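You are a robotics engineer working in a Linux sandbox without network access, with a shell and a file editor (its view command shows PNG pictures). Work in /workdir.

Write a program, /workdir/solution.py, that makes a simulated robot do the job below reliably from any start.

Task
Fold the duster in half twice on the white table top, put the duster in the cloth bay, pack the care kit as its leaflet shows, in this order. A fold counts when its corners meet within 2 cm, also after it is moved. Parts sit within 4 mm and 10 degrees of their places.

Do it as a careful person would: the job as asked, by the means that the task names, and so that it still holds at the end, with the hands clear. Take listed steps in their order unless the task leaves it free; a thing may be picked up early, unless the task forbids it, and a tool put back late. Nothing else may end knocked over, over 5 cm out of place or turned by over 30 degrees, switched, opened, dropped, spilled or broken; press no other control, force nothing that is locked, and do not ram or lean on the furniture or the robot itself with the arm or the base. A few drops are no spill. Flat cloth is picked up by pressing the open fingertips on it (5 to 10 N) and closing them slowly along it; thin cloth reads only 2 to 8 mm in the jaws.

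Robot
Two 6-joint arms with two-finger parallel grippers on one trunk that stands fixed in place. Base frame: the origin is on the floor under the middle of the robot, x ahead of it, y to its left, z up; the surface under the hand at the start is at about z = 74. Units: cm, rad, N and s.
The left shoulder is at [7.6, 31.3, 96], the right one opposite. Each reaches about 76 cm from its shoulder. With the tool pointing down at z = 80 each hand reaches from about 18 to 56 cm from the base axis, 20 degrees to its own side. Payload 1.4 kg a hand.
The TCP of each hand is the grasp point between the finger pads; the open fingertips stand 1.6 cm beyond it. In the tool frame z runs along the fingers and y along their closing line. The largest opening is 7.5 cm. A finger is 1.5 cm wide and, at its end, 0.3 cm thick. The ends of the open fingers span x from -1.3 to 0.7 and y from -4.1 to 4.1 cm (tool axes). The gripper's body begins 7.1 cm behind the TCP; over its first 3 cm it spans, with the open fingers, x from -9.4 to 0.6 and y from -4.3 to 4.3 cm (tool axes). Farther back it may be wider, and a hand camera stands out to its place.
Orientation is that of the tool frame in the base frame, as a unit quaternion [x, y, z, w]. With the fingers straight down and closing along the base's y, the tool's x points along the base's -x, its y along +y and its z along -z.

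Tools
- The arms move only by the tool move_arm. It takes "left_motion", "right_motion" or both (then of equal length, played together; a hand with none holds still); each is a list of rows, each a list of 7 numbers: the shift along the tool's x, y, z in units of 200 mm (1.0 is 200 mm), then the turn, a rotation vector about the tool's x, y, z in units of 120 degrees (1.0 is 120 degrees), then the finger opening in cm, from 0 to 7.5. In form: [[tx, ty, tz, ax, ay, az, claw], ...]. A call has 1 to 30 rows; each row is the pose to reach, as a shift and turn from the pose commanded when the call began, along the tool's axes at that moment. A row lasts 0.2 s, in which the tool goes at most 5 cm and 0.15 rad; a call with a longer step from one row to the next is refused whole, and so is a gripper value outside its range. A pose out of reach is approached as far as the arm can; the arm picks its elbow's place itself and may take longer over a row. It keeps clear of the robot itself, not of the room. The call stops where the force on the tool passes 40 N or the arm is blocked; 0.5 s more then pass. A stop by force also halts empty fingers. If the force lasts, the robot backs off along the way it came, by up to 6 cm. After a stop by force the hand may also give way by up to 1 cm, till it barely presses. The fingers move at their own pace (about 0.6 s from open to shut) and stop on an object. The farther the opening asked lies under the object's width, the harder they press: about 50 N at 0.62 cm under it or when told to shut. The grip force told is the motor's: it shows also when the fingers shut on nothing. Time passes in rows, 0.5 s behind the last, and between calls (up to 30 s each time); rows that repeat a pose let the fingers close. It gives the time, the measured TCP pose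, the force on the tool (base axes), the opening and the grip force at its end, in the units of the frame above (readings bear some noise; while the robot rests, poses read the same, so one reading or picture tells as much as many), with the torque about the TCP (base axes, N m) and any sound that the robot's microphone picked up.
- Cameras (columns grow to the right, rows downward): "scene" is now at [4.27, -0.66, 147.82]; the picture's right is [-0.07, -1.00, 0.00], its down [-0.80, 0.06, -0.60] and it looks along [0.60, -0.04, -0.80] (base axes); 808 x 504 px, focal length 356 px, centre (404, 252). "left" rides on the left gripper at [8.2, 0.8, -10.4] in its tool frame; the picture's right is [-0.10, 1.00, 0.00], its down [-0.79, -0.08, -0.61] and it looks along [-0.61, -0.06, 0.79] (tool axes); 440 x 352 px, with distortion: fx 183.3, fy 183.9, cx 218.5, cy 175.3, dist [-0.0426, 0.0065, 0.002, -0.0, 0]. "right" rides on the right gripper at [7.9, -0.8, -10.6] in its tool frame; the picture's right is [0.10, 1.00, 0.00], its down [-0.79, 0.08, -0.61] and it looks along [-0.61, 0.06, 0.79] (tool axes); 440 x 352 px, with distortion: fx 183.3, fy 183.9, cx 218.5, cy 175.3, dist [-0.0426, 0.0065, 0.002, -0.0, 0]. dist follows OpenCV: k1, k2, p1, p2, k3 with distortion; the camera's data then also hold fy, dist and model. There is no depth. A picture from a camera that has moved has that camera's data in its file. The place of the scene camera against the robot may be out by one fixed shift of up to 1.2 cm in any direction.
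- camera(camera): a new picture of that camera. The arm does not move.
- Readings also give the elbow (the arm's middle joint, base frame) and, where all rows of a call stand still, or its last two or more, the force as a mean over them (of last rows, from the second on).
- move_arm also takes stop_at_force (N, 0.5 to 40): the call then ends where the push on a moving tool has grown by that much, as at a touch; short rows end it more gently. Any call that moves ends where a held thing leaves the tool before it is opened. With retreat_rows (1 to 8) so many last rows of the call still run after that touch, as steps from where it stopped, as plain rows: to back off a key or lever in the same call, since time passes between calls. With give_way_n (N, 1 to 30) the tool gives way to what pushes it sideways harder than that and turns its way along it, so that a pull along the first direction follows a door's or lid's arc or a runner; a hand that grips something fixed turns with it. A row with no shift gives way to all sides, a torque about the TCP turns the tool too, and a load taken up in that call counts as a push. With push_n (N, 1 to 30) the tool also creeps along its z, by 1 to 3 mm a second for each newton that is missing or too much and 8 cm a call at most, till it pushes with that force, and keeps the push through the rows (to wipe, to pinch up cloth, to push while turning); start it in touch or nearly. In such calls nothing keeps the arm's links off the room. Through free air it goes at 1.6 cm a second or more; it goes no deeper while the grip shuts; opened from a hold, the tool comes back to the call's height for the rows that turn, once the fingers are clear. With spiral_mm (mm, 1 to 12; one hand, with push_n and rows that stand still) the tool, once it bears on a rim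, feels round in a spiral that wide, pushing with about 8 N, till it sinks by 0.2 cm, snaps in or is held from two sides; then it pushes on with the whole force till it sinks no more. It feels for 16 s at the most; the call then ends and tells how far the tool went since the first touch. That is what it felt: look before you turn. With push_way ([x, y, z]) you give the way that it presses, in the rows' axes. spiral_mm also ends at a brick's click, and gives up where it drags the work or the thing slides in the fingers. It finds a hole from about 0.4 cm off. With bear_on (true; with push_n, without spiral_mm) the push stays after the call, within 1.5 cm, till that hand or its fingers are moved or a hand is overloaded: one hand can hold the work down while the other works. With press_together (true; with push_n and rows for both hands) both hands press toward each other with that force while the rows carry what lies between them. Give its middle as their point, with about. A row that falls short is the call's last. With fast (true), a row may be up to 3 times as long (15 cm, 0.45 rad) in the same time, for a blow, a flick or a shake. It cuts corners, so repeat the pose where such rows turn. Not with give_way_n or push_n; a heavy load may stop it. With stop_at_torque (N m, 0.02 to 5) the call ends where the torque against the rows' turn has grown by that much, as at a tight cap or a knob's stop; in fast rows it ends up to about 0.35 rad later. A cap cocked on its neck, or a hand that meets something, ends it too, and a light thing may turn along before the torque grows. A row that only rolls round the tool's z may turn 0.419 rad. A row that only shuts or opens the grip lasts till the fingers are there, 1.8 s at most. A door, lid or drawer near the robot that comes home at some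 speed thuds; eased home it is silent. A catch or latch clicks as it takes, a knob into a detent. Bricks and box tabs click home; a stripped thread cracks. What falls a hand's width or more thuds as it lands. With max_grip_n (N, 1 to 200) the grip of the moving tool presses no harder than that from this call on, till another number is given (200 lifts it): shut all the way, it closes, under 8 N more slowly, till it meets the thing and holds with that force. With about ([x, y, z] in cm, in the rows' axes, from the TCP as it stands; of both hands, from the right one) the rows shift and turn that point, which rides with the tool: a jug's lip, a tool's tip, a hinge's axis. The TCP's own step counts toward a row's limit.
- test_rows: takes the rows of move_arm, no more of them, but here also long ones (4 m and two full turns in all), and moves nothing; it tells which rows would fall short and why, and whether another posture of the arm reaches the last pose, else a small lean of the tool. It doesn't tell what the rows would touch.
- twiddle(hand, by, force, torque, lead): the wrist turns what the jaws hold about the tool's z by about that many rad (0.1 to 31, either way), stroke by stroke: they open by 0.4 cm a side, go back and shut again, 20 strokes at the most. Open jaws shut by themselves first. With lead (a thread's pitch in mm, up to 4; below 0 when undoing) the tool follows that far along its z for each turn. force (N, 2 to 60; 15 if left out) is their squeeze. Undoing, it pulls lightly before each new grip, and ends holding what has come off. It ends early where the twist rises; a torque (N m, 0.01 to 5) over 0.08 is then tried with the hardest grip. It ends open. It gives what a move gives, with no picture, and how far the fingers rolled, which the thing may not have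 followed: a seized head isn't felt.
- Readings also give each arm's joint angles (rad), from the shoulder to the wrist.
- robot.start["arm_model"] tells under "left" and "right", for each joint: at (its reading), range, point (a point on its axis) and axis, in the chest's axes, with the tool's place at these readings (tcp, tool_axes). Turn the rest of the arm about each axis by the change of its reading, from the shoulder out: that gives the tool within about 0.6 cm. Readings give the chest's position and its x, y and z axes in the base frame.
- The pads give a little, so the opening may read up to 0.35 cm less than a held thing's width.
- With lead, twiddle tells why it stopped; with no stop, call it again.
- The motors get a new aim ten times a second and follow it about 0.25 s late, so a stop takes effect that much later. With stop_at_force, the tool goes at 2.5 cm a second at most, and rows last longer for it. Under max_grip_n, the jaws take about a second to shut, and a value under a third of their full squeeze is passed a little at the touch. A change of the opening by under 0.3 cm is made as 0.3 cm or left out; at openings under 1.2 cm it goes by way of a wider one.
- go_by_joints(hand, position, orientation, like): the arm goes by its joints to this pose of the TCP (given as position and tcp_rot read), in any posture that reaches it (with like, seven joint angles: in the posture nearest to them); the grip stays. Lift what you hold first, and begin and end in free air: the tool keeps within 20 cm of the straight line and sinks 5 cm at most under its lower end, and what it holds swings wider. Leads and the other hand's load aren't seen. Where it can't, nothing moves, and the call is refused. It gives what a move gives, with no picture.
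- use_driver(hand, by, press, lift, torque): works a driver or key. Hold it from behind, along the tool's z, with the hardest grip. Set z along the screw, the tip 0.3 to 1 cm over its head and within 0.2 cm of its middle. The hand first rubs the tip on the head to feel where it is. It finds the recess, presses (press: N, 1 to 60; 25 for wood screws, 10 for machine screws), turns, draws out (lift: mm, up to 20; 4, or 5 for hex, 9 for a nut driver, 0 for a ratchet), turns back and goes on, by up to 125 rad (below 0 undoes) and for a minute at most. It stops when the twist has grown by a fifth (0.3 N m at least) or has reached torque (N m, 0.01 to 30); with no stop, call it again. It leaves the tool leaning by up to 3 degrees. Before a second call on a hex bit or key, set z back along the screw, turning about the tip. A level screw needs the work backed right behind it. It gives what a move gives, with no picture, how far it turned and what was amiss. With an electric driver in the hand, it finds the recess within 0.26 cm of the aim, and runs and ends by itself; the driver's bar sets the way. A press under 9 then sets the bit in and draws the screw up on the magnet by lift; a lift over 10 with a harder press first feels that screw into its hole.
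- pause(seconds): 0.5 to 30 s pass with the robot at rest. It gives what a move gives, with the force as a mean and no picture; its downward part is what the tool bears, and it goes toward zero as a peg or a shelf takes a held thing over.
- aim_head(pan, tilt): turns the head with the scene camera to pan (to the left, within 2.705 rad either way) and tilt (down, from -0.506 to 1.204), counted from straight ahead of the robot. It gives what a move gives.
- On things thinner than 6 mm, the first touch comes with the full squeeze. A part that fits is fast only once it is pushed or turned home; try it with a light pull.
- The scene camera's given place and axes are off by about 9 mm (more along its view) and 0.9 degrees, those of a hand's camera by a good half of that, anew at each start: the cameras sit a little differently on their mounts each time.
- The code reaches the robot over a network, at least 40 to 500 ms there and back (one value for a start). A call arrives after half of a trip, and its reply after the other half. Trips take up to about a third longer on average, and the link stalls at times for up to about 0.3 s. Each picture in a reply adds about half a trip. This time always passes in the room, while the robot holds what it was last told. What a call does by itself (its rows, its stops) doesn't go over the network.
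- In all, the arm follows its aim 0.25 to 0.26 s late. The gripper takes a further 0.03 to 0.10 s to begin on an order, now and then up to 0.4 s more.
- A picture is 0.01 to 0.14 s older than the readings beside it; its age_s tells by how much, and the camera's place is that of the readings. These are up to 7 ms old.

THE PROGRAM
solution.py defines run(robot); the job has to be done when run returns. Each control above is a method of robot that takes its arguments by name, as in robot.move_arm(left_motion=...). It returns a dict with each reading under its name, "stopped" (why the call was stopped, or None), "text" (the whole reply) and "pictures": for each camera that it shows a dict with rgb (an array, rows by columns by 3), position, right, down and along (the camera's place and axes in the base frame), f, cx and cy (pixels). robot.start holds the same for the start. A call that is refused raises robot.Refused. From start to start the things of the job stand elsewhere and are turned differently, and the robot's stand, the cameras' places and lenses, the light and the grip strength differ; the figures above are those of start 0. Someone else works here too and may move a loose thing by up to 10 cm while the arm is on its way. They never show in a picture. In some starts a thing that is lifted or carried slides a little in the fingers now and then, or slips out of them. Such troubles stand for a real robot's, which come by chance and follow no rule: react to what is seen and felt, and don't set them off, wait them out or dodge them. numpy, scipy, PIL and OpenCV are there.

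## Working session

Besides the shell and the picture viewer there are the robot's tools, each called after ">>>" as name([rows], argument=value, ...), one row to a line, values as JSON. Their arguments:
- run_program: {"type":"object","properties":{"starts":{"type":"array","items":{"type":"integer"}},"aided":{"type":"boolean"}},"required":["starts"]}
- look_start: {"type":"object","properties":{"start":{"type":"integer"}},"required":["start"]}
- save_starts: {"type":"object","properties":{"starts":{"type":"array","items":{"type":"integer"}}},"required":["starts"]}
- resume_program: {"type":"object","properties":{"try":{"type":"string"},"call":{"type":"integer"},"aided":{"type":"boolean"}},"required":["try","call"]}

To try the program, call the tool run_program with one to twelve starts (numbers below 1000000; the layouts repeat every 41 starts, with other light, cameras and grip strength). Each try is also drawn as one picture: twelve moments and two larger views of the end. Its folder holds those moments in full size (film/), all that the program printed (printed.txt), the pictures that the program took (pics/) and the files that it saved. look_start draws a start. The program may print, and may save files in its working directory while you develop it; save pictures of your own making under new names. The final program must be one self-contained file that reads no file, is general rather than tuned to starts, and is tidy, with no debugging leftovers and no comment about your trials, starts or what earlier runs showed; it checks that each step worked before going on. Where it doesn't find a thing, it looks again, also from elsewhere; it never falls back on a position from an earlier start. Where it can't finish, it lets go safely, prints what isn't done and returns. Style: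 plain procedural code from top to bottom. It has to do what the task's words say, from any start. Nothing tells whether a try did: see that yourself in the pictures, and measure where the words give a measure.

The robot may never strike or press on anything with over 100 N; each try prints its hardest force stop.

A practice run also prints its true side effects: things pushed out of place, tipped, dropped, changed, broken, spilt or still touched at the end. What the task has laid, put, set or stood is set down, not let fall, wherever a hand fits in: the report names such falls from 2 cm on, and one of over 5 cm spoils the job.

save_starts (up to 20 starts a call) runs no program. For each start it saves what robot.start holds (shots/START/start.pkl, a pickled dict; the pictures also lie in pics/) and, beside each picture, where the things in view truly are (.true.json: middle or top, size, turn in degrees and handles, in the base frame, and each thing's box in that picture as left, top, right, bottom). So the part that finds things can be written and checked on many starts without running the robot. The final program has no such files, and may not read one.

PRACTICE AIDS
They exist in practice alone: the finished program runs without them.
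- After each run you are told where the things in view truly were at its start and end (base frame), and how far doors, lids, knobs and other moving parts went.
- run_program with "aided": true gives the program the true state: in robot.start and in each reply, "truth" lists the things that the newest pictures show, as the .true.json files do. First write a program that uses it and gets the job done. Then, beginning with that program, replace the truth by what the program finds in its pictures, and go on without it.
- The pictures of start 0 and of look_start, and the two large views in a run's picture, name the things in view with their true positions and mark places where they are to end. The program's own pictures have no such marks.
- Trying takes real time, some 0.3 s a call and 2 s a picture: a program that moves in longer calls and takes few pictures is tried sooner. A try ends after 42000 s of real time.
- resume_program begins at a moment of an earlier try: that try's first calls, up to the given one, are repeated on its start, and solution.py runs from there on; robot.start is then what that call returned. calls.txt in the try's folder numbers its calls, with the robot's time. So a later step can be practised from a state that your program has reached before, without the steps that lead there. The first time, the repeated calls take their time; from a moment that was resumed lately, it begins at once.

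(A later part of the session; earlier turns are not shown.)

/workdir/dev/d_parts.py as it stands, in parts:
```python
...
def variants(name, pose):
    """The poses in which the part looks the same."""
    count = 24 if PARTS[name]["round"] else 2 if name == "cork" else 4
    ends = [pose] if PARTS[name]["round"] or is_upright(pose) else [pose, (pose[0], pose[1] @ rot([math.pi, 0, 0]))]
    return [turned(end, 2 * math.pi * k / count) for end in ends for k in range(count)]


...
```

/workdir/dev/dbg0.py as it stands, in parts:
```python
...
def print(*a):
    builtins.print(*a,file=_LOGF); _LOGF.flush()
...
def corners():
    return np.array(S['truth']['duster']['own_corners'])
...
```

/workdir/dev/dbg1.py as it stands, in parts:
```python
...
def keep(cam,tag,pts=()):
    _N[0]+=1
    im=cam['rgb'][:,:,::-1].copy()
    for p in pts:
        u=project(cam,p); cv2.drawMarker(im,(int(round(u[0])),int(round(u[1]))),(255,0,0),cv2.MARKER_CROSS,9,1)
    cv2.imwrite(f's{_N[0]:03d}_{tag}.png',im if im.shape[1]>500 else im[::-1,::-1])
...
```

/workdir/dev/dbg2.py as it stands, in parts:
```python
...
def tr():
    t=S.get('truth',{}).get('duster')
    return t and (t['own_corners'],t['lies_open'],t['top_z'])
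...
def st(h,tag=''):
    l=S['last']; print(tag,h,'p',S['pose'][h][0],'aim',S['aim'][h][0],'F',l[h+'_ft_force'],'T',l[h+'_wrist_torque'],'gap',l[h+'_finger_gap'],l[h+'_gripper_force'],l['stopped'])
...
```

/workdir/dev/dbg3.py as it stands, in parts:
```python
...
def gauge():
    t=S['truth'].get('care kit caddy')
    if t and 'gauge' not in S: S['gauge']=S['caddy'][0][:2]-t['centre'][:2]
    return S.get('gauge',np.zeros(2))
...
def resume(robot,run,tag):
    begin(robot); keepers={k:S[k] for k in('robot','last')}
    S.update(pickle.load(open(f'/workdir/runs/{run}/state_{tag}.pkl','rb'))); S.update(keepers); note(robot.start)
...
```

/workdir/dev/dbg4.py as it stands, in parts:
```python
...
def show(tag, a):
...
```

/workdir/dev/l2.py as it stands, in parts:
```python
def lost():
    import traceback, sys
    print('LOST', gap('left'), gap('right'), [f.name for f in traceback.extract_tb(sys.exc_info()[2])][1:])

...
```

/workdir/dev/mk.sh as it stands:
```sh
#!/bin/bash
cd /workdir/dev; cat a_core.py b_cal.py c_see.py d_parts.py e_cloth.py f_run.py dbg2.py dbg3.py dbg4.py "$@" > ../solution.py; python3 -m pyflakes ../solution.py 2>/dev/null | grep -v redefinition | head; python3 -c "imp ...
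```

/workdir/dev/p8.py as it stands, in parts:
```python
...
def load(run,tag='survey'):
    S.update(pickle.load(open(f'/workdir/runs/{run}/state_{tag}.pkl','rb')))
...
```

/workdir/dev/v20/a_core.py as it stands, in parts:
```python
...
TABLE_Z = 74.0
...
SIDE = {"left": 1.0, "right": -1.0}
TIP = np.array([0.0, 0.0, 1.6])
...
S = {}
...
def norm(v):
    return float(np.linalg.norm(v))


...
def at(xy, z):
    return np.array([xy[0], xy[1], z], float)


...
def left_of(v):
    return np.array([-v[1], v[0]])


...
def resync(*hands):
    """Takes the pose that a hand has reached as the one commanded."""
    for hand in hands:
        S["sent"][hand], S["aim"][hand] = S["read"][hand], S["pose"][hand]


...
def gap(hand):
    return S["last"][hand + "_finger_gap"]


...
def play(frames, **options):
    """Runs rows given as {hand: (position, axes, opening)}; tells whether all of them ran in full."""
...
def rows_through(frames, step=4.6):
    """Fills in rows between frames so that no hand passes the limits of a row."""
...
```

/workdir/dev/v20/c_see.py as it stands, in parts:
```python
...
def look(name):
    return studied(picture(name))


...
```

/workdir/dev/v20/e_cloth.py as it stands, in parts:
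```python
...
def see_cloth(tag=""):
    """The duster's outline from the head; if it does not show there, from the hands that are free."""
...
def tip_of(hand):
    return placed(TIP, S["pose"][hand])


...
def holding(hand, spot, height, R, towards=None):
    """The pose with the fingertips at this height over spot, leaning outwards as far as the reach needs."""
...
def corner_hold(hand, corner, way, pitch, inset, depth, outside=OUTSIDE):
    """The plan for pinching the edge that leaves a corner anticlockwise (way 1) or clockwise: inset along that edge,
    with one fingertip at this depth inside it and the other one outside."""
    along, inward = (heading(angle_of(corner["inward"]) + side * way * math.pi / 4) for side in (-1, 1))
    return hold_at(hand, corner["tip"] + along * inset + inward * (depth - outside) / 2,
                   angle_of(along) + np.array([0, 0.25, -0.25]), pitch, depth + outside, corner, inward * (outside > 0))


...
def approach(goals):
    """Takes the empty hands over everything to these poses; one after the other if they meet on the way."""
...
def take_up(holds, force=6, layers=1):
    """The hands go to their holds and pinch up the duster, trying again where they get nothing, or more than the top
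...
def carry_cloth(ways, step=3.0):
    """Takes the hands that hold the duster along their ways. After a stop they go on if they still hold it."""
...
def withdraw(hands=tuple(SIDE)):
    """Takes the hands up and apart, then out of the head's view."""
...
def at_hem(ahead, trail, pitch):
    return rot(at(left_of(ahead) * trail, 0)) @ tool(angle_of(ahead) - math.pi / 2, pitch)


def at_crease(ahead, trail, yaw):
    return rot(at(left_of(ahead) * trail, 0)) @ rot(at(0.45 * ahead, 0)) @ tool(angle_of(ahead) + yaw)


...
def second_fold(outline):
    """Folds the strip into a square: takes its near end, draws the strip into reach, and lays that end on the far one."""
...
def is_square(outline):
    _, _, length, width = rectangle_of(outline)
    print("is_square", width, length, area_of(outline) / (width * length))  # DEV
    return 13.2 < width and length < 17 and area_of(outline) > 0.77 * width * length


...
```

```bash
cd /workdir/dev; grep -n "def show" -A14 dbg4.py | cut -c1-260; cat > t33.py <<'EOF'
import re,glob,pickle,numpy as np,sys,ast
np.set_printoptions(precision=1,suppress=True)
def arr(s): return np.array([float(v) for v in re.findall(r'-?\d+\.?\d*',s)])
for f in sorted(sum((glob.glob('/workdir/runs/%s/log.txt'%p) for p in sys.argv[1:]),[])):
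    d=f[:-7]; os_=sorted(glob.glob(d+'o0*.pkl'))
    g=pickle.load(open(os_[0],'rb'))[2] if os_ else np.zeros(2)
    C=None; on=False; out=''
    for l in open(f):
        m=re.search(r'top \d+ (loop|b) \((\[\[.*?\]\])',l)
        if m: C=np.array(ast.literal_eval(m.group(2)))
        if ' START ' in l: on=True; out=f.split('/')[3]+' '+l[:7]; st=arr(l[13:]); n=0
        if not on: continue
        if 'pinch right' in l:
            n+=1
            spot=arr(re.search(r'right (\[.*?\])',l).group(1)); got=arr(re.search(r'got (\[.*?\])',l).group(1)); gap=float(re.search(r'gap (\S+)',l).group(1))
            K=spot+got[:2]; o=np.argsort(C[:,0]); ah=C[o[2:],:2].mean(0)-C[o[:2],:2].mean(0); ah/=np.linalg.norm(ah); A=np.array([ah,[ah[1],-ah[0]]])
            k=A@(K-C[o[:2],:2].mean(0)-g)
        if 'SHOW ready' in l: r=arr(l.split('top/bot')[1]); out+=' n%d t-b %s z %.1f %.1f K %s gap %.2f ready top %s bot %s'%(n,st[3:5]-st[6:8],st[5],st[8],k,gap,r[:3],r[3:6])
        if 'SHOW shut' in l: r=arr(l.split('in tool')[1]); out+=' flap %s %s'%(r[[0,2]],r[[3,5]])
        if 'RELEASED' in l or 'LOST' in l: print(out, l.split()[-1] if 'REL' in l else 'LOST'); on=False
EOF
python3 t33.py '184*' '185*' '199*'
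```

```text
72:def show(tag, a):
73-    keep(look('left'), 'L' + tag)
74-    if not tr(): return
75-    A = np.array([[*a, 0], [*-left_of(a), 0], [0, 0, 1]]); O = at(S['P0'], 74)
76-    C = np.array(tr()[0])[S['layers']] + at(gauge(), 0)
77-    print('SHOW', tag, 'top/bot', ((C[2:] - O) @ A.T).round(1).tolist(), 'L', ((tip_of('left') - O) @ A.T).round(1), 'K', ((tip_of('right') - O) @ A.T).round(1),
78-          'in tool', ((C[2:] - tip_of('left')) @ S['pose']['left'][1]).round(1).tolist(), 'F', S['last']['left_ft_force'][2], gap('left'), gap('right'), 'far', ((C[:2] - O) @ A.T).round(1).tolist())
79-
80-
81-def more_views(hand, corner):
82-    S['far'] = {hand: corner}; S['grip'][hand] = OPEN; lv = level_at(corner['tip'] + 5 * corner['inward'])
83-    for k, (inside, height, pitch) in enumerate(((6.5, 2.4 + 8 * lv, 0.62 - 0.5 * lv), (8, 2.2 + 3 * lv, 0.15), (7, 2.2 + 3 * lv, -0.3))):
84-        spot = corner['tip'] + inside * corner['inward']
85-        yaw = bearing(hand, spot) + np.clip(wrap(angle_of(corner["inward"]) - bearing(hand, spot)), -1.7, 1.7)
86-        pose = holding(hand, spot, height, tool(yaw, pitch))
184_start0  559.8  n1 t-b [-0.4 -0.1] z -0.1 -0.1 K [ 2.3 12.3] gap 0.23 ready top [0.4 1.4 1.3] bot [0.  0.3 1.4] flap [ 1.6 -2.9] [ 1.5 -2.1] 1.9
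184_start12  874.4  n1 t-b [0.5 0.2] z 0.9 0.8 K [ 1.7 12.4] gap 0.18 ready top [0.6 0.2 1. ] bot [0.3 0.6 1.1] flap [ 3.6 -3. ] [ 4.2 -3.5] 2.3
184_start15  796.5  n1 t-b [0.2 0.3] z 1.6 0.0 K [ 2.1 11. ] gap 0.21 ready top [ 0.9 -0.6  1.7] bot [0.3 0.2 0.1] flap [ 3.1 -3.5] [ 0.5 -2.3] 1.6
184_start19  424.9  n1 t-b [-0.5 -0.8] z 0.3 0.7 K [ 2.4 11.8] gap 0.21 ready top [-0.5  2.5  1.7] bot [0.1 2.1 1.3] flap [ 0.7 -2.6] [ 1.5 -1.9] 3.8
184_start2  724.7  n1 t-b [1.7 0.5] z 0.0 0.0 K [ 1.6 11.7] gap 0.21 ready top [2.1 0.3 0.2] bot [0.7 0.2 0.1] flap [ 2.3 -3.1] [ 2.8 -1.7] 13.2
184_start22  549.9  n1 t-b [-0.1  0.7] z 0.1 -0.2 K [ 2.6 11.8] gap 0.19 ready top [0.9 0.1 1. ] bot [0.9 0.7 0.1] flap [ 3.1 -3.6] [ 2.7 -2.1] 1.8
184_start28  625.2  n1 t-b [-0.2  0.4] z 0.0 0.0 K [ 2.  12.2] gap 0.21 ready top [ 0.2 -0.1  0.6] bot [-0.1 -0.1  0.5] flap [ 2.6 -3.7] [ 2.3 -2.1] 1.9
184_start28 1051.6  n2 t-b [ 0.2 -0.1] z 1.0 0.4 K [ 2.  12.1] gap 0.21 ready top [-0.1  2.5  2.2] bot [-1.8  1.   0.8] flap [ 1.4 -1.8] [ 2.8 -3.3] 4.1
184_start4  499.8  n2 t-b [0.3 0. ] z 0.1 0.0 K [ 2.4 11.9] gap 0.12 ready top [-0.8  0.3  1.1] bot [-1.  -0.   0.8] flap [ 1.9 -3.5] [ 0.9 -2.8] 1.2
184_start6  793.5  n1 t-b [0.1 0. ] z 0.6 0.5 K [ 2.5 12.2] gap 0.18 ready top [ 0.5 -0.2  0.8] bot [ 0.3 -0.3  0.7] flap [ 3.9 -2.5] [ 2.7 -2.9] 1.3
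184_start8  572.5  n1 t-b [-1.  -0.4] z 0.2 0.0 K [ 2.2 12.1] gap 0.20 ready top [-1.   2.5  2.8] bot [-0.1  0.6  0.3] flap [-0.3 -3.8] [ 3.1 -2.7] 4.9
184_start8 1129.4  n1 t-b [0.4 0.3] z -0.3 -0.3 K [ 2.1 11.9] gap 0.18 ready top [0.1 1.9 1.4] bot [-1.   0.4  0.3] flap [ 1.2 -2.5] [ 2.  -2.9] 1.5
185_start11 1119.4  n1 t-b [-0.5  1.2] z 0.0 0.0 K [ 2.3 10.9] gap 0.09 ready top [ 0.2 -0.1  0.1] bot [0.8 1.4 0.1] flap [ 3.1 -2.1] [ 2.  -1.1] LOST
185_start11 1186.6  n1 t-b [-0.6  1.8] z 0.0 0.0 K [ 3.1 11.1] gap 0.18 ready top [-1.4  6.1  2.3] bot [1.1 8.8 0.1] flap [-1.1  0.9] [-0.2  3.8] 17.5
185_start13  817.7  n1 t-b [-0.1 -0.3] z 0.1 0.0 K [ 2.5 12.1] gap 0.21 ready top [-0.8  4.5  2.5] bot [-0.   1.8  0.1] flap [-1.4 -3.3] [ 3.3 -2.7] 5.5
185_start16  544.6  n1 t-b [-0.2  0.1] z 0.5 0.4 K [ 1.7 11.4] gap 0.16 ready top [ 1.  -1.   1.2] bot [ 1.  -0.8  1. ] flap [ 3.8 -3.7] [ 3.2 -2.6] 2.2
185_start17  751.2  n1 t-b [-0.9  0.2] z -0.5 -0.3 K [ 2.4 11.4] gap 0.24 ready top [-0.5  1.3  0.1] bot [0.4 1.1 0.2] flap [ 3.  -4.2] [ 3.4 -2.8] LOST
185_start18  855.4  n1 t-b [-0.1  1.5] z 0.0 0.0 K [ 1.9 11.4] gap 0.23 ready top [0.2 1.  0.5] bot [0.5 2.3 0.1] flap [ 1.1 -4.3] [ 1.2 -2.1] 20.0
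185_start3  460.4  n1 t-b [-0.3 -0.8] z 1.1 0.0 K [ 1.1 12. ] gap 0.22 ready top [-0.5  2.3  2.9] bot [0.2 0.7 0.2] flap [ 0.7 -4.2] [ 2.7 -2.8] 3.2
185_start5  495.7  n1 t-b [-0.1  0.5] z 1.0 0.1 K [ 2.6 11. ] gap 0.20 ready top [ 0.6 -0.6  0.9] bot [ 0.9 -0.2  0.7] flap [ 2.7 -4.1] [ 3. -3.] 1.3
185_start7  643.6  n1 t-b [-0.1  0.1] z 1.0 0.1 K [ 2.6 11. ] gap 0.20 ready top [ 0.2 -0.1  1. ] bot [ 0.2 -0.   0.2] flap [ 2.9 -3.7] [ 1.3 -2.3] 1.3
185_start7 1168.2  n1 t-b [0.3 0.3] z 0.9 0.3 K [ 2.3 12.1] gap 0.17 ready top [ 1.  -0.1  1.9] bot [ 0.6 -0.   2. ] flap [ 2.5 -4.3] [ 2.6 -4.1] 1.4
185_start9  519.9  n1 t-b [ 0.7 -0.2] z 0.9 -0.4 K [ 2.6 11.8] gap 0.20 ready top [0.4 1.9 1.5] bot [-0.4  2.8  0.1] flap [ 2.8 -5.4] [-0.1  1.1] 4.5
199_start23 1006.3  n1 t-b [0.1 1.3] z 0.8 0.3 K [ 2.5 11. ] gap 0.21 ready top [ 0.7 -0.2  0.5] bot [0.9 0.7 0.5] flap [ 2.8 -3.4] [ 3.  -2.6] 1.3
199_start24  851.4  n2 t-b [-0.4  0. ] z 0.7 0.0 K [ 2.7 10.6] gap 0.21 ready top [ 0.1 -1.8  1.4] bot [ 0.1 -0.6  0.1] flap [ 2.9 -3.8] [ 2.5 -2.9] 2.5
199_start26  496.6  n1 t-b [ 0.2 -0.1] z 0.8 -0.7 K [ 3.1 10.6] gap 0.22 ready top [1.6 0.5 2.1] bot [1.2 0.1 1. ] flap [ 2.2 -3.7] [ 2.5 -3.9] 2.6
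199_start27  686.3  n1 t-b [-0.9  0.8] z 0.8 0.0 K [ 2.6 10.4] gap 0.19 ready top [ 0.4 -0.7  0.5] bot [1.3 0.2 0.1] flap [ 3. -4.] [1.2 1. ] 5.5
199_start27 1206.9  n1 t-b [ 0.3 -0.5] z 0.6 -0.5 K [ 2.9 10.3] gap 0.22 ready top [1.5 0.9 2.5] bot [ 0.6 -0.8  1.7] flap [ 1.6 -3.1] [ 2.6 -3.5] 1.5
199_start30  643.8  n2 t-b [ 0.9 -0.3] z -0.2 -0.3 K [ 2.4 10.2] gap 0.18 ready top [ 1.2 -0.3  1.4] bot [ 0.3 -1.6  0.8] flap [ 1.6 -3.1] [ 1.7 -3.5] 2.1
199_start43 1245.8  n2 t-b [-0.5 -0.2] z 0.2 -0.3 K [ 3.2 10.4] gap 0.20 ready top [-0.3  1.3  4.2] bot [0.1 1.7 0.1] flap [ 0.2 -5.6] [ 0.8 -2.2] 3.3
199_start45  458.7  n1 t-b [ 0.  -0.1] z 1.3 0.0 K [ 2.8 11.2] gap 0.22 ready top [ 1.  -0.3  1.1] bot [0.8 0.2 0.6] flap [ 2.5 -3.9] [ 2.6 -3. ] 1.0
199_start47  415.8  n1 t-b [-0.8  0.1] z 0.5 0.0 K [ 2.9 11.7] gap 0.24 ready top [-0.4  1.1  2.9] bot [0.8 0.2 0.5] flap [ 1.1 -4.9] [ 2.9 -3.4] 3.4
199_start49  499.7  n1 t-b [-0.4 -0.1] z 1.1 1.1 K [ 2.2 11.3] gap 0.21 ready top [-0.2  0.4  3.1] bot [0.  0.4 1.3] flap [ 1.  -5.5] [ 3.1 -4.2] 2.6
199_start51 1424.5  n1 t-b [0.4 0.2] z 0.3 0.3 K [ 1.8 11.5] gap 0.21 ready top [0.9 0.6 1.2] bot [ 0.6 -0.3  1.2] flap [ 2.3 -3.6] [ 2.8 -3.1] 0.9
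```

```bash
cd /workdir/dev; grep -n 'corner_hold("right"' v19/e_cloth.py v20/e_cloth.py; cd ../runs; for d in 199_start*; do echo == $d; grep -h "FAR\|DOWN\|LAID\|FOLDED\|MEASURE 1\|TURNED" $d/log.txt | sed -E 's/\(\[\[.*//; s/ \[\[.*//' | awk '{$1=""; printf "%s |", $0} /FOLDED/{print ""} /TURNED/{print ""}'; echo; done | cut -c1-330
```

```text
v19/e_cloth.py:764:    hold = corner_hold("right", corners["right"], 1, 0.12, 2.7, 2.6)
v20/e_cloth.py:780:    hold = corner_hold("right", corners["right"], 1, 0.12, 2.7, 2.6)
== 199_start21
 FAR [ 2. 29.2] 29.268413007882746 | DOWN left tip-far [-2.42 -1.69] | DOWN right tip-far [-2.12 1.8 ] | LAID (0.6 -0.7 1.7) (-2.5 -1.4 0.0) | MEASURE 1 left 1.0 0.7 | MEASURE 1 right None | FOLDED (1.6 -0.5 0.9) (-3.1 -1.3 0.0) False |
 FAR [ 3. 28.5] 28.6574597618142 | DOWN left tip-far [-2.29 -1.37] | DOWN right tip-far [-1.9 1.31] | LAID (-0.2 -1.4 1.1) (-0.5 0.9 1.7) | MEASURE 1 left 1.4 0.5 | MEASURE 1 right 1.9 2.4 | FOLDED (-0.2 -1.4 1.0) (-1.9 -1.4 0.0) False |

== 199_start23
 FAR [-3.7 29.4] 29.631908477180474 | FAR [ 0.2 28.1] 28.100711734758608 | DOWN left tip-far [-1.94 -1.31] | DOWN right tip-far [-1.78 1.4 ] | LAID (1.2 -0.2 1.0) (0.8 0.4 0.2) | MEASURE 1 left 0.4 0.7 | MEASURE 1 right 1.1 1.6 | FOLDED (1.4 0.0 0.4) (0.8 0.4 0.2) True |
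 TURNED (1.3 -0.1 0.5) (0.9 0.3 0.1) |

== 199_start24
 FAR [ 2.1 29.1] 29.175674799394102 | FAR [ 0. 28.6] 28.6 | DOWN left tip-far [-2.19 -0.64] | DOWN right tip-far [-2.08 0.8 ] | LAID (0.1 -0.1 1.6) (-1.1 0.2 1.3) | MEASURE 1 left 0.4 1.1 | MEASURE 1 right 1.4 0.5 | FOLDED (0.2 0.0 0.9) (-0.3 0.0 1.3) True |
 TURNED (-0.0 0.4 0.7) (-0.5 -0.0 1.4) |

== 199_start26
 FAR [-0.4 29.1] 29.10274901104705 | DOWN left tip-far [-1.96 -1.14] | DOWN right tip-far [-1.97 1.44] | LAID (-0.1 -0.3 1.6) (-1.0 -0.1 0.2) | MEASURE 1 left 1.4 0.1 | MEASURE 1 right 0.9 1.3 | FOLDED (0.1 -0.2 1.5) (-1.1 -0.3 0.4) True |
 TURNED (-0.2 -0.2 1.5) (-1.0 -0.5 0.5) |

== 199_start27
 FAR [-2. 29.1] 29.168647551780662 | FAR [-0.4 29.2] 29.20273959751037 | DOWN left tip-far [-2.36 -1.05] | DOWN right tip-far [-1.85 0.96] | LAID (0.6 0.9 1.0) (0.3 0.2 1.8) | MEASURE 1 left 0.3 1.3 | MEASURE 1 right 1.3 0.5 | FOLDED (0.8 1.0 0.5) (0.9 0.2 1.6) True |
 TURNED (0.7 0.9 0.8) (1.2 0.4 1.4) |
 FAR False 0.0 | FAR [ 0.2 29.5] 29.5006779583114 | DOWN left tip-far [-2.33 -1.18] | DOWN right tip-far [-2.09 1.08] | LAID (-1.0 -0.4 1.6) (-2.4 -0.8 1.9) | MEASURE 1 left 1.6 0.4 | MEASURE 1 right 0.8 0.5 | FOLDED (-0.5 -0.4 1.3) (0.1 -0.8 0.5) True |
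 TURNED (-0.6 -0.3 1.1) (0.0 -0.6 0.6) |

== 199_start29
 FAR [-1.3 29.1] 29.12902332725902 | DOWN left tip-far [-2.23 -1.32] | DOWN right tip-far [-2.1 1.61] | LAID (0.1 1.6 0.3) (1.6 2.6 1.4) | MEASURE 1 left 0.6 0.8 | MEASURE 1 right 2.5 2.3 | FOLDED (0.4 -1.1 0.0) (1.6 2.7 1.1) False |
 FAR [ 0.5 29.2] 29.20428050817209 | DOWN left tip-far [-1.95 -1.53] | DOWN right tip-far [-2.19 1.58] | LAID (-0.2 -0.3 0.0) (-0.6 -0.5 0.8) | MEASURE 1 left 0.3 0.3 | MEASURE 1 right 0.6 1.2 | FOLDED (-0.3 -0.4 0.0) (-0.2 -0.4 0.4) True |
 TURNED (-0.4 -0.0 0.0) (-0.3 -0.5 0.5) |

== 199_start30
 FAR [-1. 29.] 29.017236257093817 | DOWN left tip-far [-2.24 -1.64] | DOWN right tip-far [-2. 1.62] | LAID (-0.4 0.1 1.0) (-0.8 1.1 1.8) | MEASURE 1 left None | MEASURE 1 right 1.2 0.4 | FOLDED (-0.5 0.1 0.9) (0.3 0.5 1.3) False |
 FAR [-0.3 28.8] 28.801562457616775 | DOWN left tip-far [-2.24 -1.39] | DOWN right tip-far [-2.11 1.41] | LAID (-0.5 -1.1 0.1) (0.3 0.1 0.1) | MEASURE 1 left 1.6 0.9 | MEASURE 1 right 0.8 0.9 | FOLDED (-0.4 -0.9 0.1) (-0.3 -0.1 0.0) True |
 TURNED (-0.3 -0.8 0.1) (-0.1 -0.0 0.0) |

== 199_start43
 FAR [-2.8 29.8] 29.931254567759098 | DOWN left tip-far [-2.13 -2.22] | DOWN right tip-far [-2.09 1.9 ] | LAID (-2.7 -1.8 1.5) (4.2 -0.1 0.1) | MEASURE 1 left 4.3 3.3 | MEASURE 1 right 2.4 2.4 | FOLDED (-2.2 -1.8 0.9) (5.5 0.5 0.3) False |
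 FAR [-0.8 28.8] 28.81110896859057 | DOWN left tip-far [-2.38 -1.09] | DOWN right tip-far [-1.81 0.92] | LAID (-0.5 -0.1 2.7) (-1.0 1.2 1.4) | MEASURE 1 left 0.5 0.8 | MEASURE 1 right 1.7 0.2 | FOLDED (0.0 0.4 0.4) (-0.3 0.9 1.3) True |
 TURNED (-0.2 0.5 0.5) (-0.4 1.1 1.2) |

== 199_start45
 FAR [ 0.4 29.6] 29.602702579325424 | DOWN left tip-far [-1.98 -1.39] | DOWN right tip-far [-2.28 1.3 ] | LAID (-0.9 -0.0 2.0) (0.5 -0.3 0.9) | MEASURE 1 left 1.1 0.4 | MEASURE 1 right 0.7 0.2 | FOLDED (0.1 0.1 1.2) (0.5 -0.2 0.7) True |
 TURNED (-0.1 -0.0 1.3) (0.4 -0.3 0.8) |
 FAR [ 1.1 30.2] 30.220026472523156 | DOWN left tip-far [-1.86 -1.98] | DOWN right tip-far [-2.76 1.76] | LAID (-0.6 -1.5 2.2) (-0.1 0.3 1.2) | MEASURE 1 left 3.1 2.7 | MEASURE 1 right 0.5 0.2 | FOLDED (-0.7 -1.5 2.2) (0.0 0.0 0.2) False |
 FAR False 0.0 | FAR [ 3.2 28.9] 29.076622912573598 | FAR False 0.0 |
== 199_start47
 FAR [ 0.3 28.6] 28.601573383294845 | DOWN left tip-far [-2.3 -1.17] | DOWN right tip-far [-1.96 1.51] | LAID (0.3 0.7 0.7) (0.7 0.3 1.8) | MEASURE 1 left 0.3 0.9 | MEASURE 1 right 1.1 0.4 | FOLDED (0.3 0.7 0.4) (0.9 0.3 1.7) True |
 TURNED (0.0 0.8 0.5) (1.1 0.3 0.9) |
 FAR [ 3.7 29.4] 29.631908477180474 |
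== 199_start49
 FAR [ 0. 29.1] 29.1 | DOWN left tip-far [-1.55 -1.6 ] | DOWN right tip-far [-2.82 1.66] | LAID (0.1 0.1 0.2) (0.0 0.6 1.2) | MEASURE 1 left 0.8 1.0 | MEASURE 1 right 0.9 0.4 | FOLDED (0.0 0.2 0.2) (0.3 0.5 0.9) True |
 TURNED (0.0 -0.4 0.0) (0.3 0.5 0.8) |
 FAR [-0.3 29.4] 29.40153057240388 | DOWN left tip-far [-2.02 -1.61] | DOWN right tip-far [-1.9 1.62] | LAID (-1.5 -1.1 2.7) (0.2 -0.2 0.2) | MEASURE 1 left 2.4 2.3 | MEASURE 1 right 0.7 1.5 | FOLDED (-0.1 -0.2 1.1) (-0.1 -0.2 0.0) False |
 FAR [-0.6 28.9] 28.906227702694107 | FAR [ 0. 29.] 29.0 | FAR [ 1.8 29.1] 29.155616954542396 | DOWN left tip-far [-1.98 -1.46] | DOWN right tip-far [-2.42 1.53] | LAID (1.7 -3.0 0.6) (-3.5 -0.9 0.9) | MEASURE 1 left 2.1 1.8 | MEASURE 1 right None | FOLDED (1.5 -3.2 0.6) (-3.7 -1.3 0.6) False |

== 199_start51
 FAR [-0.8 28.9] 28.9110705439975 | FAR [ 0. 29.3] 29.3 | DOWN left tip-far [-1.99 -0.97] | DOWN right tip-far [-2.01 0.99] | LAID (0.3 -0.5 0.0) (-0.7 0.2 2.0) | MEASURE 1 left 0.7 0.6 | MEASURE 1 right 1.2 0.8 | FOLDED (0.2 -0.4 0.0) (-0.2 -0.1 1.4) True |
 TURNED (0.1 -0.4 0.0) (-0.2 -0.0 1.4) |
```

```bash
cd /workdir/runs; for s in 47 49 26 45 30 27; do grep -h "MARK turned" 199_start$s/log.txt | head -1; t=$(grep -h "MARK turned" 199_start$s/log.txt | head -1 | awk '{print $1}'); grep -n "pause" 199_start$s/calls.txt | grep " ${t%.*}" ; done; head -5 199_start47/calls.txt
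cd ../dev; cat > x5.py <<'EOF'

V = {}

def take_both_layers(corners, ahead):
    def crease_up(share):
        a, b, c = V.get('tent', (3.0, 3.0, 8.4))
        spot = crease + share ** 2 * (a * ahead + b * along)
        return holding("right", spot, c * share, at_crease(ahead, V.get('ktrail', 0.4) * share ** 2, 0.0), ahead)

    def under_hem(depth, height, opening=6.0):
        R = at_hem(ahead, -0.6 - V.get('roll', 0) * min(1, (6 - opening) / 3), 0.6)
        lower_tip = at(corner + depth * ahead - V.get('side', 3.7) * along, TABLE_Z + height) + behind
        return lower_tip + R[:, 1] * np.sign(R[:2, 1] @ ahead) * opening / 2 - R @ TIP, R, float(opening)

    along, corner, behind = left_of(ahead), corners["left"]["tip"], np.zeros(3)
    hold = corner_hold("right", corners["right"], 1, 0.12, V.get('inset', 2.7), 2.6)
    corner = corner + take_up({"right": hold}, layers=2)["right"]["corner"]["tip"] - corners["right"]["tip"]
    crease, S["grip"]["left"] = tip_of("right")[:2], 6.0
    for shares in ((0.35,) * 2, (0.6,) * 2, (0.8,) * 2, (1, 1)):
        carry_cloth({"right": [crease_up(share) for share in shares]}, 1.0)
        keep(look('right'), 'K'); C = np.array(tr()[0])[S['layers']] + at(gauge() - S['P0'], -74)
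        print('RISE', shares[0], (C[2:] @ np.array([[*ahead, 0], [*-along, 0], [0, 0, 1]]).T).round(1).tolist())
    outline = see_cloth("tent")
    moved = max(outline[np.linalg.norm(outline - corner, axis=1) < 5], default=corner,
                key=lambda point: point @ (0.38 * along - 0.92 * ahead)) - corner
    corner = corner + along * (moved @ along) + ahead * np.clip(moved @ ahead - 0.55, -2.0, 0.6)
    print("TENT", (corner - corners["left"]["tip"]) @ np.array([ahead, along]).T)
    p, R, _ = under_hem(-1.5, 4.0)
    approach({"left": (p + at(5 * along, 0), R)})
    play(rows_through([{"left": under_hem(-1.5, height)} for height in (3.5, 2.0, 2.0, 2.0)], 1.0))
    behind = np.clip(S["aim"]["left"][0] - S["pose"]["left"][0], -1.5, 1.5)
    show("ready", ahead)
    deep, high = V.get('deep', 1.6), V.get('high', 1.1)
    play(rows_through([{"left": under_hem(depth, 1.1)} for depth in (-0.7, deep, deep)], 0.8))
    show("in", ahead)
    if 'lower' in V:
        carry_cloth({"right": [crease_up(share) for share in (0.9, V['lower'], V['lower'])]}, 1.0); show("low", ahead)
    if high > 1.1:
        play(rows_through([{"left": under_hem(deep, high)}] * 2, 0.6)); show("high", ahead)
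    for height in (high, high + 0.5):
        if play([{"left": under_hem(deep, height, opening)} for opening in (*np.arange(gap("left"), 0.6, -0.4), 0, 0, 0)]):
            break
    show("shut", ahead)
    if not all(map(has_cloth, SIDE)) or gap("left") > 0.3:
        raise LostHold

def variant(name):
    import os
    for k in range(1000):
        try: os.mkdir(f'/tmp/variant/{name}_{k}'); return k
        except FileExistsError: pass

def run(robot):
    import glob
    name = min(MOMENTS, key=lambda s: abs(MOMENTS[s] - robot.start['time']))
    name = '199_start%d' % name
    tag = sorted(glob.glob(f'/workdir/runs/{name}/state_turned*'), key=lambda f: int(f.split('turned')[1][:-4]))[0].split('state_')[1][:-4]
    V.update(eval(open('/workdir/dev/variants.txt').read().splitlines()[variant(name)]))
    resume(robot, name, tag); resync('left', 'right'); print('VARIANT', V)
    try:
        second_fold(see_cloth('b'))
        withdraw(); o = see_cloth('packet'); is_square(o)
    except (LostHold, Failed):
        lost()

MOMENTS = {47: 415.8, 49: 499.7, 45: 458.7, 26: 496.6, 30: 643.8, 27: 686.3}
EOF
cat > variants.txt <<'EOF'
dict(inset=2.0)
dict(lower=0.7)
dict(inset=2.0,lower=0.75)
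EOF
mkdir -p /tmp/variant; ./mk.sh l2.py x5.py
```

```text
 415.8 MARK turned34
300:300 415.8 s pause
 499.7 MARK turned51
345:345 499.7 s pause
 496.6 MARK turned39
297:297 496.6 s pause
 458.7 MARK turned47
363:363 458.7 s pause
 643.8 MARK turned74
395:395 643.8 s pause
 686.3 MARK turned60
391:391 686.3 s pause
1 0.1 s test_rows
2 0.3 s test_rows
3 0.5 s test_rows
4 0.7 s test_rows
5 0.9 s test_rows
```

>>> resume_program(try="199_start47", call=300, aided=true)

```text
start 47: the program ran to its end; ended at 500 s after 52 calls; force stops 0; side effects: none; picture: runs/200_start47/film.png
truly, at the start (base frame, cm): duster middle [36.2, -2.5, 76.1], its own corners [[32.0, -5.7, 74.1], [41.3, -10.1, 74.1], [33.0, -6.4, 75.9], [27.2, 6.9, 74.1]], 21% lying open; white table top top [51.0, -2.0, 74.0], turned -90.0 degrees; cloth bay top [44.5, -34.5, 74.4], turned -90.0 degrees; worktop oil bottle middle [48.4, 45.8, 79.6], turned 71.0 degrees; green beeswax tin middle [41.7, 27.5, 76.3], turned -25.0 degrees; touch up pot middle [54.2, 21.0, 76.9], turned -137.0 degrees; cork block middle [34.0, 44.9, 77.7], turned 142.0 degrees; brown filler stick middle [37.4, 35.9, 77.0], turned 140.0 degrees; white filler stick middle [55.0, 37.2, 77.0], turned -129.0 degrees; black filler stick middle [25.4, 14.3, 77.0], turned 154.0 degrees; yellow filler stick middle [33.2, 14.3, 77.0], turned 72.0 degrees; care kit caddy middle [38.1, -34.5, 75.7], turned -90.0 degrees; folded shorts middle [36.0, 78.8, 76.4], turned -89.0 degrees; folded shorts middle [35.4, 78.0, 74.8], turned -91.0 degrees
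truly, at the end (base frame, cm): duster middle [35.9, -1.2, 74.6], its own corners [[41.6, 5.6, 74.1], [39.5, 7.3, 74.8], [45.6, 2.9, 74.1], [41.7, 5.5, 74.2]], 26% lying open; white table top top [51.0, -2.0, 74.0], turned -90.0 degrees; cloth bay top [45.7, -34.4, 74.4], turned -90.0 degrees; worktop oil bottle middle [48.4, 45.8, 79.6], turned 71.0 degrees; green beeswax tin middle [41.7, 27.5, 76.3], turned -25.0 degrees; touch up pot middle [41.1, 50.8, 76.9], turned -96.0 degrees; cork block middle [34.0, 44.9, 77.7], turned 142.0 degrees; brown filler stick middle [37.4, 35.9, 77.0], turned 140.0 degrees; white filler stick middle [55.0, 37.2, 77.0], turned -129.0 degrees; black filler stick middle [27.9, 29.6, 74.9], turned 144.0 degrees; yellow filler stick middle [32.0, 29.8, 77.0], turned 90.0 degrees; care kit caddy middle [39.3, -34.4, 75.7], turned -90.0 degrees; folded shorts middle [36.0, 78.8, 76.4], turned -89.0 degrees; folded shorts middle [35.4, 78.0, 74.8], turned -91.0 degrees
```

>>> resume_program(try="199_start47", call=300, aided=true)

```text
start 47: the program ran to its end; ended at 517 s after 64 calls; force stops 0; side effects: none; picture: runs/201_start47/film.png
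truly, at the start (base frame, cm): duster middle [36.2, -2.5, 76.1], its own corners [[32.0, -5.7, 74.1], [41.3, -10.1, 74.1], [33.0, -6.4, 75.9], [27.2, 6.9, 74.1]], 21% lying open; white table top top [51.0, -2.0, 74.0], turned -90.0 degrees; cloth bay top [44.5, -34.5, 74.4], turned -90.0 degrees; worktop oil bottle middle [48.4, 45.8, 79.6], turned 71.0 degrees; green beeswax tin middle [41.7, 27.5, 76.3], turned -25.0 degrees; touch up pot middle [54.2, 21.0, 76.9], turned -137.0 degrees; cork block middle [34.0, 44.9, 77.7], turned 142.0 degrees; brown filler stick middle [37.4, 35.9, 77.0], turned 140.0 degrees; white filler stick middle [55.0, 37.2, 77.0], turned -129.0 degrees; black filler stick middle [25.4, 14.3, 77.0], turned 154.0 degrees; yellow filler stick middle [33.2, 14.3, 77.0], turned 72.0 degrees; care kit caddy middle [38.1, -34.5, 75.7], turned -90.0 degrees; folded shorts middle [36.0, 78.8, 76.4], turned -89.0 degrees; folded shorts middle [35.4, 78.0, 74.8], turned -91.0 degrees
truly, at the end (base frame, cm): duster middle [33.9, -5.0, 74.8], its own corners [[39.9, 0.9, 74.1], [39.5, 1.9, 74.1], [33.6, 2.2, 75.4], [33.1, 1.7, 74.5]], 21% lying open; white table top top [51.0, -2.0, 74.0], turned -90.0 degrees; cloth bay top [45.7, -34.4, 74.4], turned -90.0 degrees; worktop oil bottle middle [48.4, 45.8, 79.6], turned 71.0 degrees; green beeswax tin middle [41.7, 27.5, 76.3], turned -25.0 degrees; touch up pot middle [41.1, 50.8, 76.9], turned -96.0 degrees; cork block middle [34.0, 44.9, 77.7], turned 142.0 degrees; brown filler stick middle [37.4, 35.9, 77.0], turned 140.0 degrees; white filler stick middle [55.0, 37.2, 77.0], turned -129.0 degrees; black filler stick middle [27.9, 29.6, 74.9], turned 144.0 degrees; yellow filler stick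 middle [32.0, 29.8, 77.0], turned 90.0 degrees; care kit caddy middle [39.3, -34.4, 75.7], turned -90.0 degrees; folded shorts middle [36.0, 78.8, 76.4], turned -89.0 degrees; folded shorts middle [35.4, 78.0, 74.8], turned -91.0 degrees
```

```bash
cd /workdir/runs; for d in 20[01]_start47; do grep -v "bear\|corner \|SHOW lay" $d/log.txt | cut -c1-210; done
```

```text
 415.8 VARIANT {'inset': 2.0}
 415.8 top 1 b ([[63.5, 2.1, 74.1], [63.3, 3.2, 75.0], [34.0, 6.5, 74.6], [34.8, 6.4, 74.1]], 0.51, 75.9) area 428 [1.4, 29.5, 0.9, 29.0, 29.8, 28.7]
 415.8 START (-0.3 1.1 0.9) (-29.8 1.3 0.5) (-29.0 1.3 0.0) max 29.8
 436.6    pinch right [34.84 -7.27] open 3.8 down [-0.21 -0.02  0.2 ] got [0.18 2.84 0.29] gap 0.2 (2, [-2.1, 10.0, -2.1])
 438.9 RISE 0.35 [[-1.6, 1.4, 0.4], [1.0, -0.9, 0.1]]
 440.7 RISE 0.6 [[-1.6, 1.4, 0.5], [1.0, -1.0, 0.1]]
 442.6 RISE 0.8 [[-1.5, 1.4, 1.6], [1.0, -1.0, 0.1]]
 444.5 RISE 1 [[-1.0, 1.3, 3.3], [1.0, -1.0, 0.3]]
 444.5 top 7 tent ([[63.3, 1.5, 74.1], [62.2, 3.5, 75.0], [33.0, 5.5, 77.3], [35.3, 7.5, 74.3]], 0.42, 83.6) area 181 [2.5, 29.4, 4.3, 28.6, 30.7, 27.2]
 444.5 TENT [0.48 0.69]
 455.7 SHOW ready top/bot [[-1.0, 1.2, 3.3], [1.0, -1.0, 0.3]] L [1.2 2.6 3.5] K [4.4 8.  8.8] in tool [[0.6, -1.9, -1.7], [4.4, -1.9, 0.1]] F 0.9 5.96 0.2 far [[29.5, 2.1, 0.1], [28.2, 0.2, 1.0]]
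 457.9 SHOW in top/bot [[0.4, 0.9, 4.3], [1.1, -0.8, 0.1]] L [4.7 3.2 2.8] K [4.4 8.  8.8] in tool [[-0.2, -2.7, -4.3], [3.4, -4.5, -2.1]] F -0.3 5.96 0.2 far [[29.5, 2.1, 0.1], [28.2, 0.2, 1.0]]
 462.3 SHOW shut top/bot [[0.8, 0.9, 5.3], [1.9, -0.8, 1.7]] L [2.9 3.5 2. ] K [4.4 8.  8.8] in tool [[-0.1, 0.2, -4.7], [3.4, -1.0, -2.9]] F 1.3 0.2 0.2 far [[28.9, 2.0, 0.1], [26.4, -0.3, 1.1]]
 477.4 SHOW down top/bot [[6.4, 2.6, 5.2], [4.6, -0.6, 3.0]] L [4.2 3.5 1.5] K [ 3.7 11.4  2.7] in tool [[-0.4, -0.0, -4.4], [3.5, -0.7, -2.5]] F 1.1 0.2 0.2 far [[7.2, 0.5, 0.1], [4.8, -0.9, 1.0]]
 480.2 RELEASED (-2.3 1.3 0.7) (4.4 -2.0 0.0) (0.1 -0.1 0.1) max 7.6
 488.3 CHK2LEFT (-2.3 1.3 0.7) (4.4 -2.0 0.0) (0.1 -0.1 0.1) max 7.6
 488.3 MEASURE 2 left None
 488.3 VERDICT 2 False [2.8, 7.6, 4.7, 0.2, 4.8, 2.9]
 499.4 top 22 packet ([[41.6, 5.6, 74.1], [39.5, 7.3, 74.8], [45.6, 2.9, 74.1], [41.7, 5.5, 74.2]], 0.26, 77.7) area 213 [2.8, 7.6, 4.7, 0.2, 4.8, 2.9]
 499.4 is_square 15.82237434387207 16.920063018798828 0.7964407297678154
 415.8 VARIANT {'lower': 0.7}
 415.8 top 1 b ([[63.5, 2.1, 74.1], [63.3, 3.2, 75.0], [34.0, 6.5, 74.6], [34.8, 6.4, 74.1]], 0.51, 75.9) area 428 [1.4, 29.5, 0.9, 29.0, 29.8, 28.7]
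 415.8 START (-0.3 1.1 0.9) (-29.8 1.2 0.5) (-29.0 1.2 0.0) max 29.8
 435.0    pinch right [35.55 -7.31] open 3.8 down [-0.2  -0.05  0.2 ] got [0.19 2.77 0.27] gap 0.0 (3, [0.8, 12.4, -2.2])
 451.6    pinch right [35.69 -5.84] open 4.0 down [-0.07  0.1   0.2 ] got [0.46 2.81 0.3 ] gap 0.2 (3, [-0.1, 12.4, -2.1])
 453.8 RISE 0.35 [[-0.2, -2.8, 0.9], [0.7, -2.6, 0.1]]
 455.6 RISE 0.6 [[-0.0, -2.9, 2.0], [0.8, -2.3, 0.1]]
 457.4 RISE 0.8 [[0.6, -3.5, 3.3], [0.7, -2.0, 0.1]]
 459.3 RISE 1 [[2.1, -4.4, 4.7], [0.7, -1.8, 0.3]]
 459.3 top 8 tent ([[62.8, 0.3, 74.1], [62.8, 1.4, 74.9], [36.8, 10.9, 78.6], [35.1, 8.4, 74.3]], 0.4, 84.5) area 165 [1.4, 27.9, 5.3, 28.9, 28.4, 28.6]
 459.3 TENT [0.41 1.45]
 469.2 SHOW ready top/bot [[-0.2, -2.4, 1.8], [0.6, -1.6, 0.3]] L [1.4 1.9 3.6] K [5.2 6.7 8.9] in tool [[3.9, -2.2, -1.9], [4.2, -2.4, -0.1]] F 1.1 6.0 0.2 far [[29.1, 3.3, 0.1], [29.0, 2.2, 0.9]]
 471.4 SHOW in top/bot [[-0.3, -1.7, 0.6], [0.9, -1.1, 0.2]] L [4.4 2.2 2.9] K [5.3 6.7 8.9] in tool [[2.9, -5.2, -2.8], [2.9, -4.4, -1.7]] F 1.0 6.0 0.2 far [[29.1, 3.3, 0.1], [29.0, 2.2, 0.9]]
 473.6 SHOW low top/bot [[0.2, -2.3, 1.6], [0.9, -1.6, 0.7]] L [4.4 2.2 2.9] K [3.6 8.2 6.3] in tool [[3.1, -4.2, -3.7], [3.1, -4.1, -2.3]] F 0.4 6.0 0.2 far [[29.1, 3.3, 0.1], [29.0, 2.2, 0.9]]
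 478.1 SHOW shut top/bot [[1.2, -2.6, 2.6], [1.7, -1.6, 1.5]] L [2.4 2.5 1.5] K [3.6 8.2 6.3] in tool [[3.2, -0.3, -4.2], [3.1, -0.5, -2.7]] F 0.1 0.2 0.2 far [[29.1, 3.3, 0.1], [29.0, 2.2, 1.0]]
 494.7 SHOW down top/bot [[6.6, 4.8, 3.1], [4.3, 4.4, 2.9]] L [3.8 8.  1.7] K [ 3.3 15.   2.4] in tool [[2.4, 1.6, -3.4], [3.1, -0.4, -2.3]] F 2.4 0.2 0.2 far [[6.3, 5.0, 0.1], [5.8, 4.0, 0.1]]
 497.3 RELEASED (-0.6 0.9 0.0) (-6.4 0.2 1.3) (-6.8 -0.3 0.4) max 6.9
 505.6 CHK2LEFT (-0.6 0.9 0.0) (-6.4 0.2 1.3) (-6.8 -0.3 0.4) max 6.9
 505.6 MEASURE 2 left 1.6 1.6
 505.6 VERDICT 2 True [1.1, 6.0, 1.1, 6.9, 6.6, 6.4]
 516.6 top 24 packet ([[39.9, 0.9, 74.1], [39.5, 1.9, 74.1], [33.6, 2.2, 75.4], [33.1, 1.7, 74.5]], 0.21, 77.8) area 163 [1.1, 6.0, 1.1, 6.9, 6.6, 6.4]
 516.6 is_square 11.625001907348633 15.25 0.921920084009457
```

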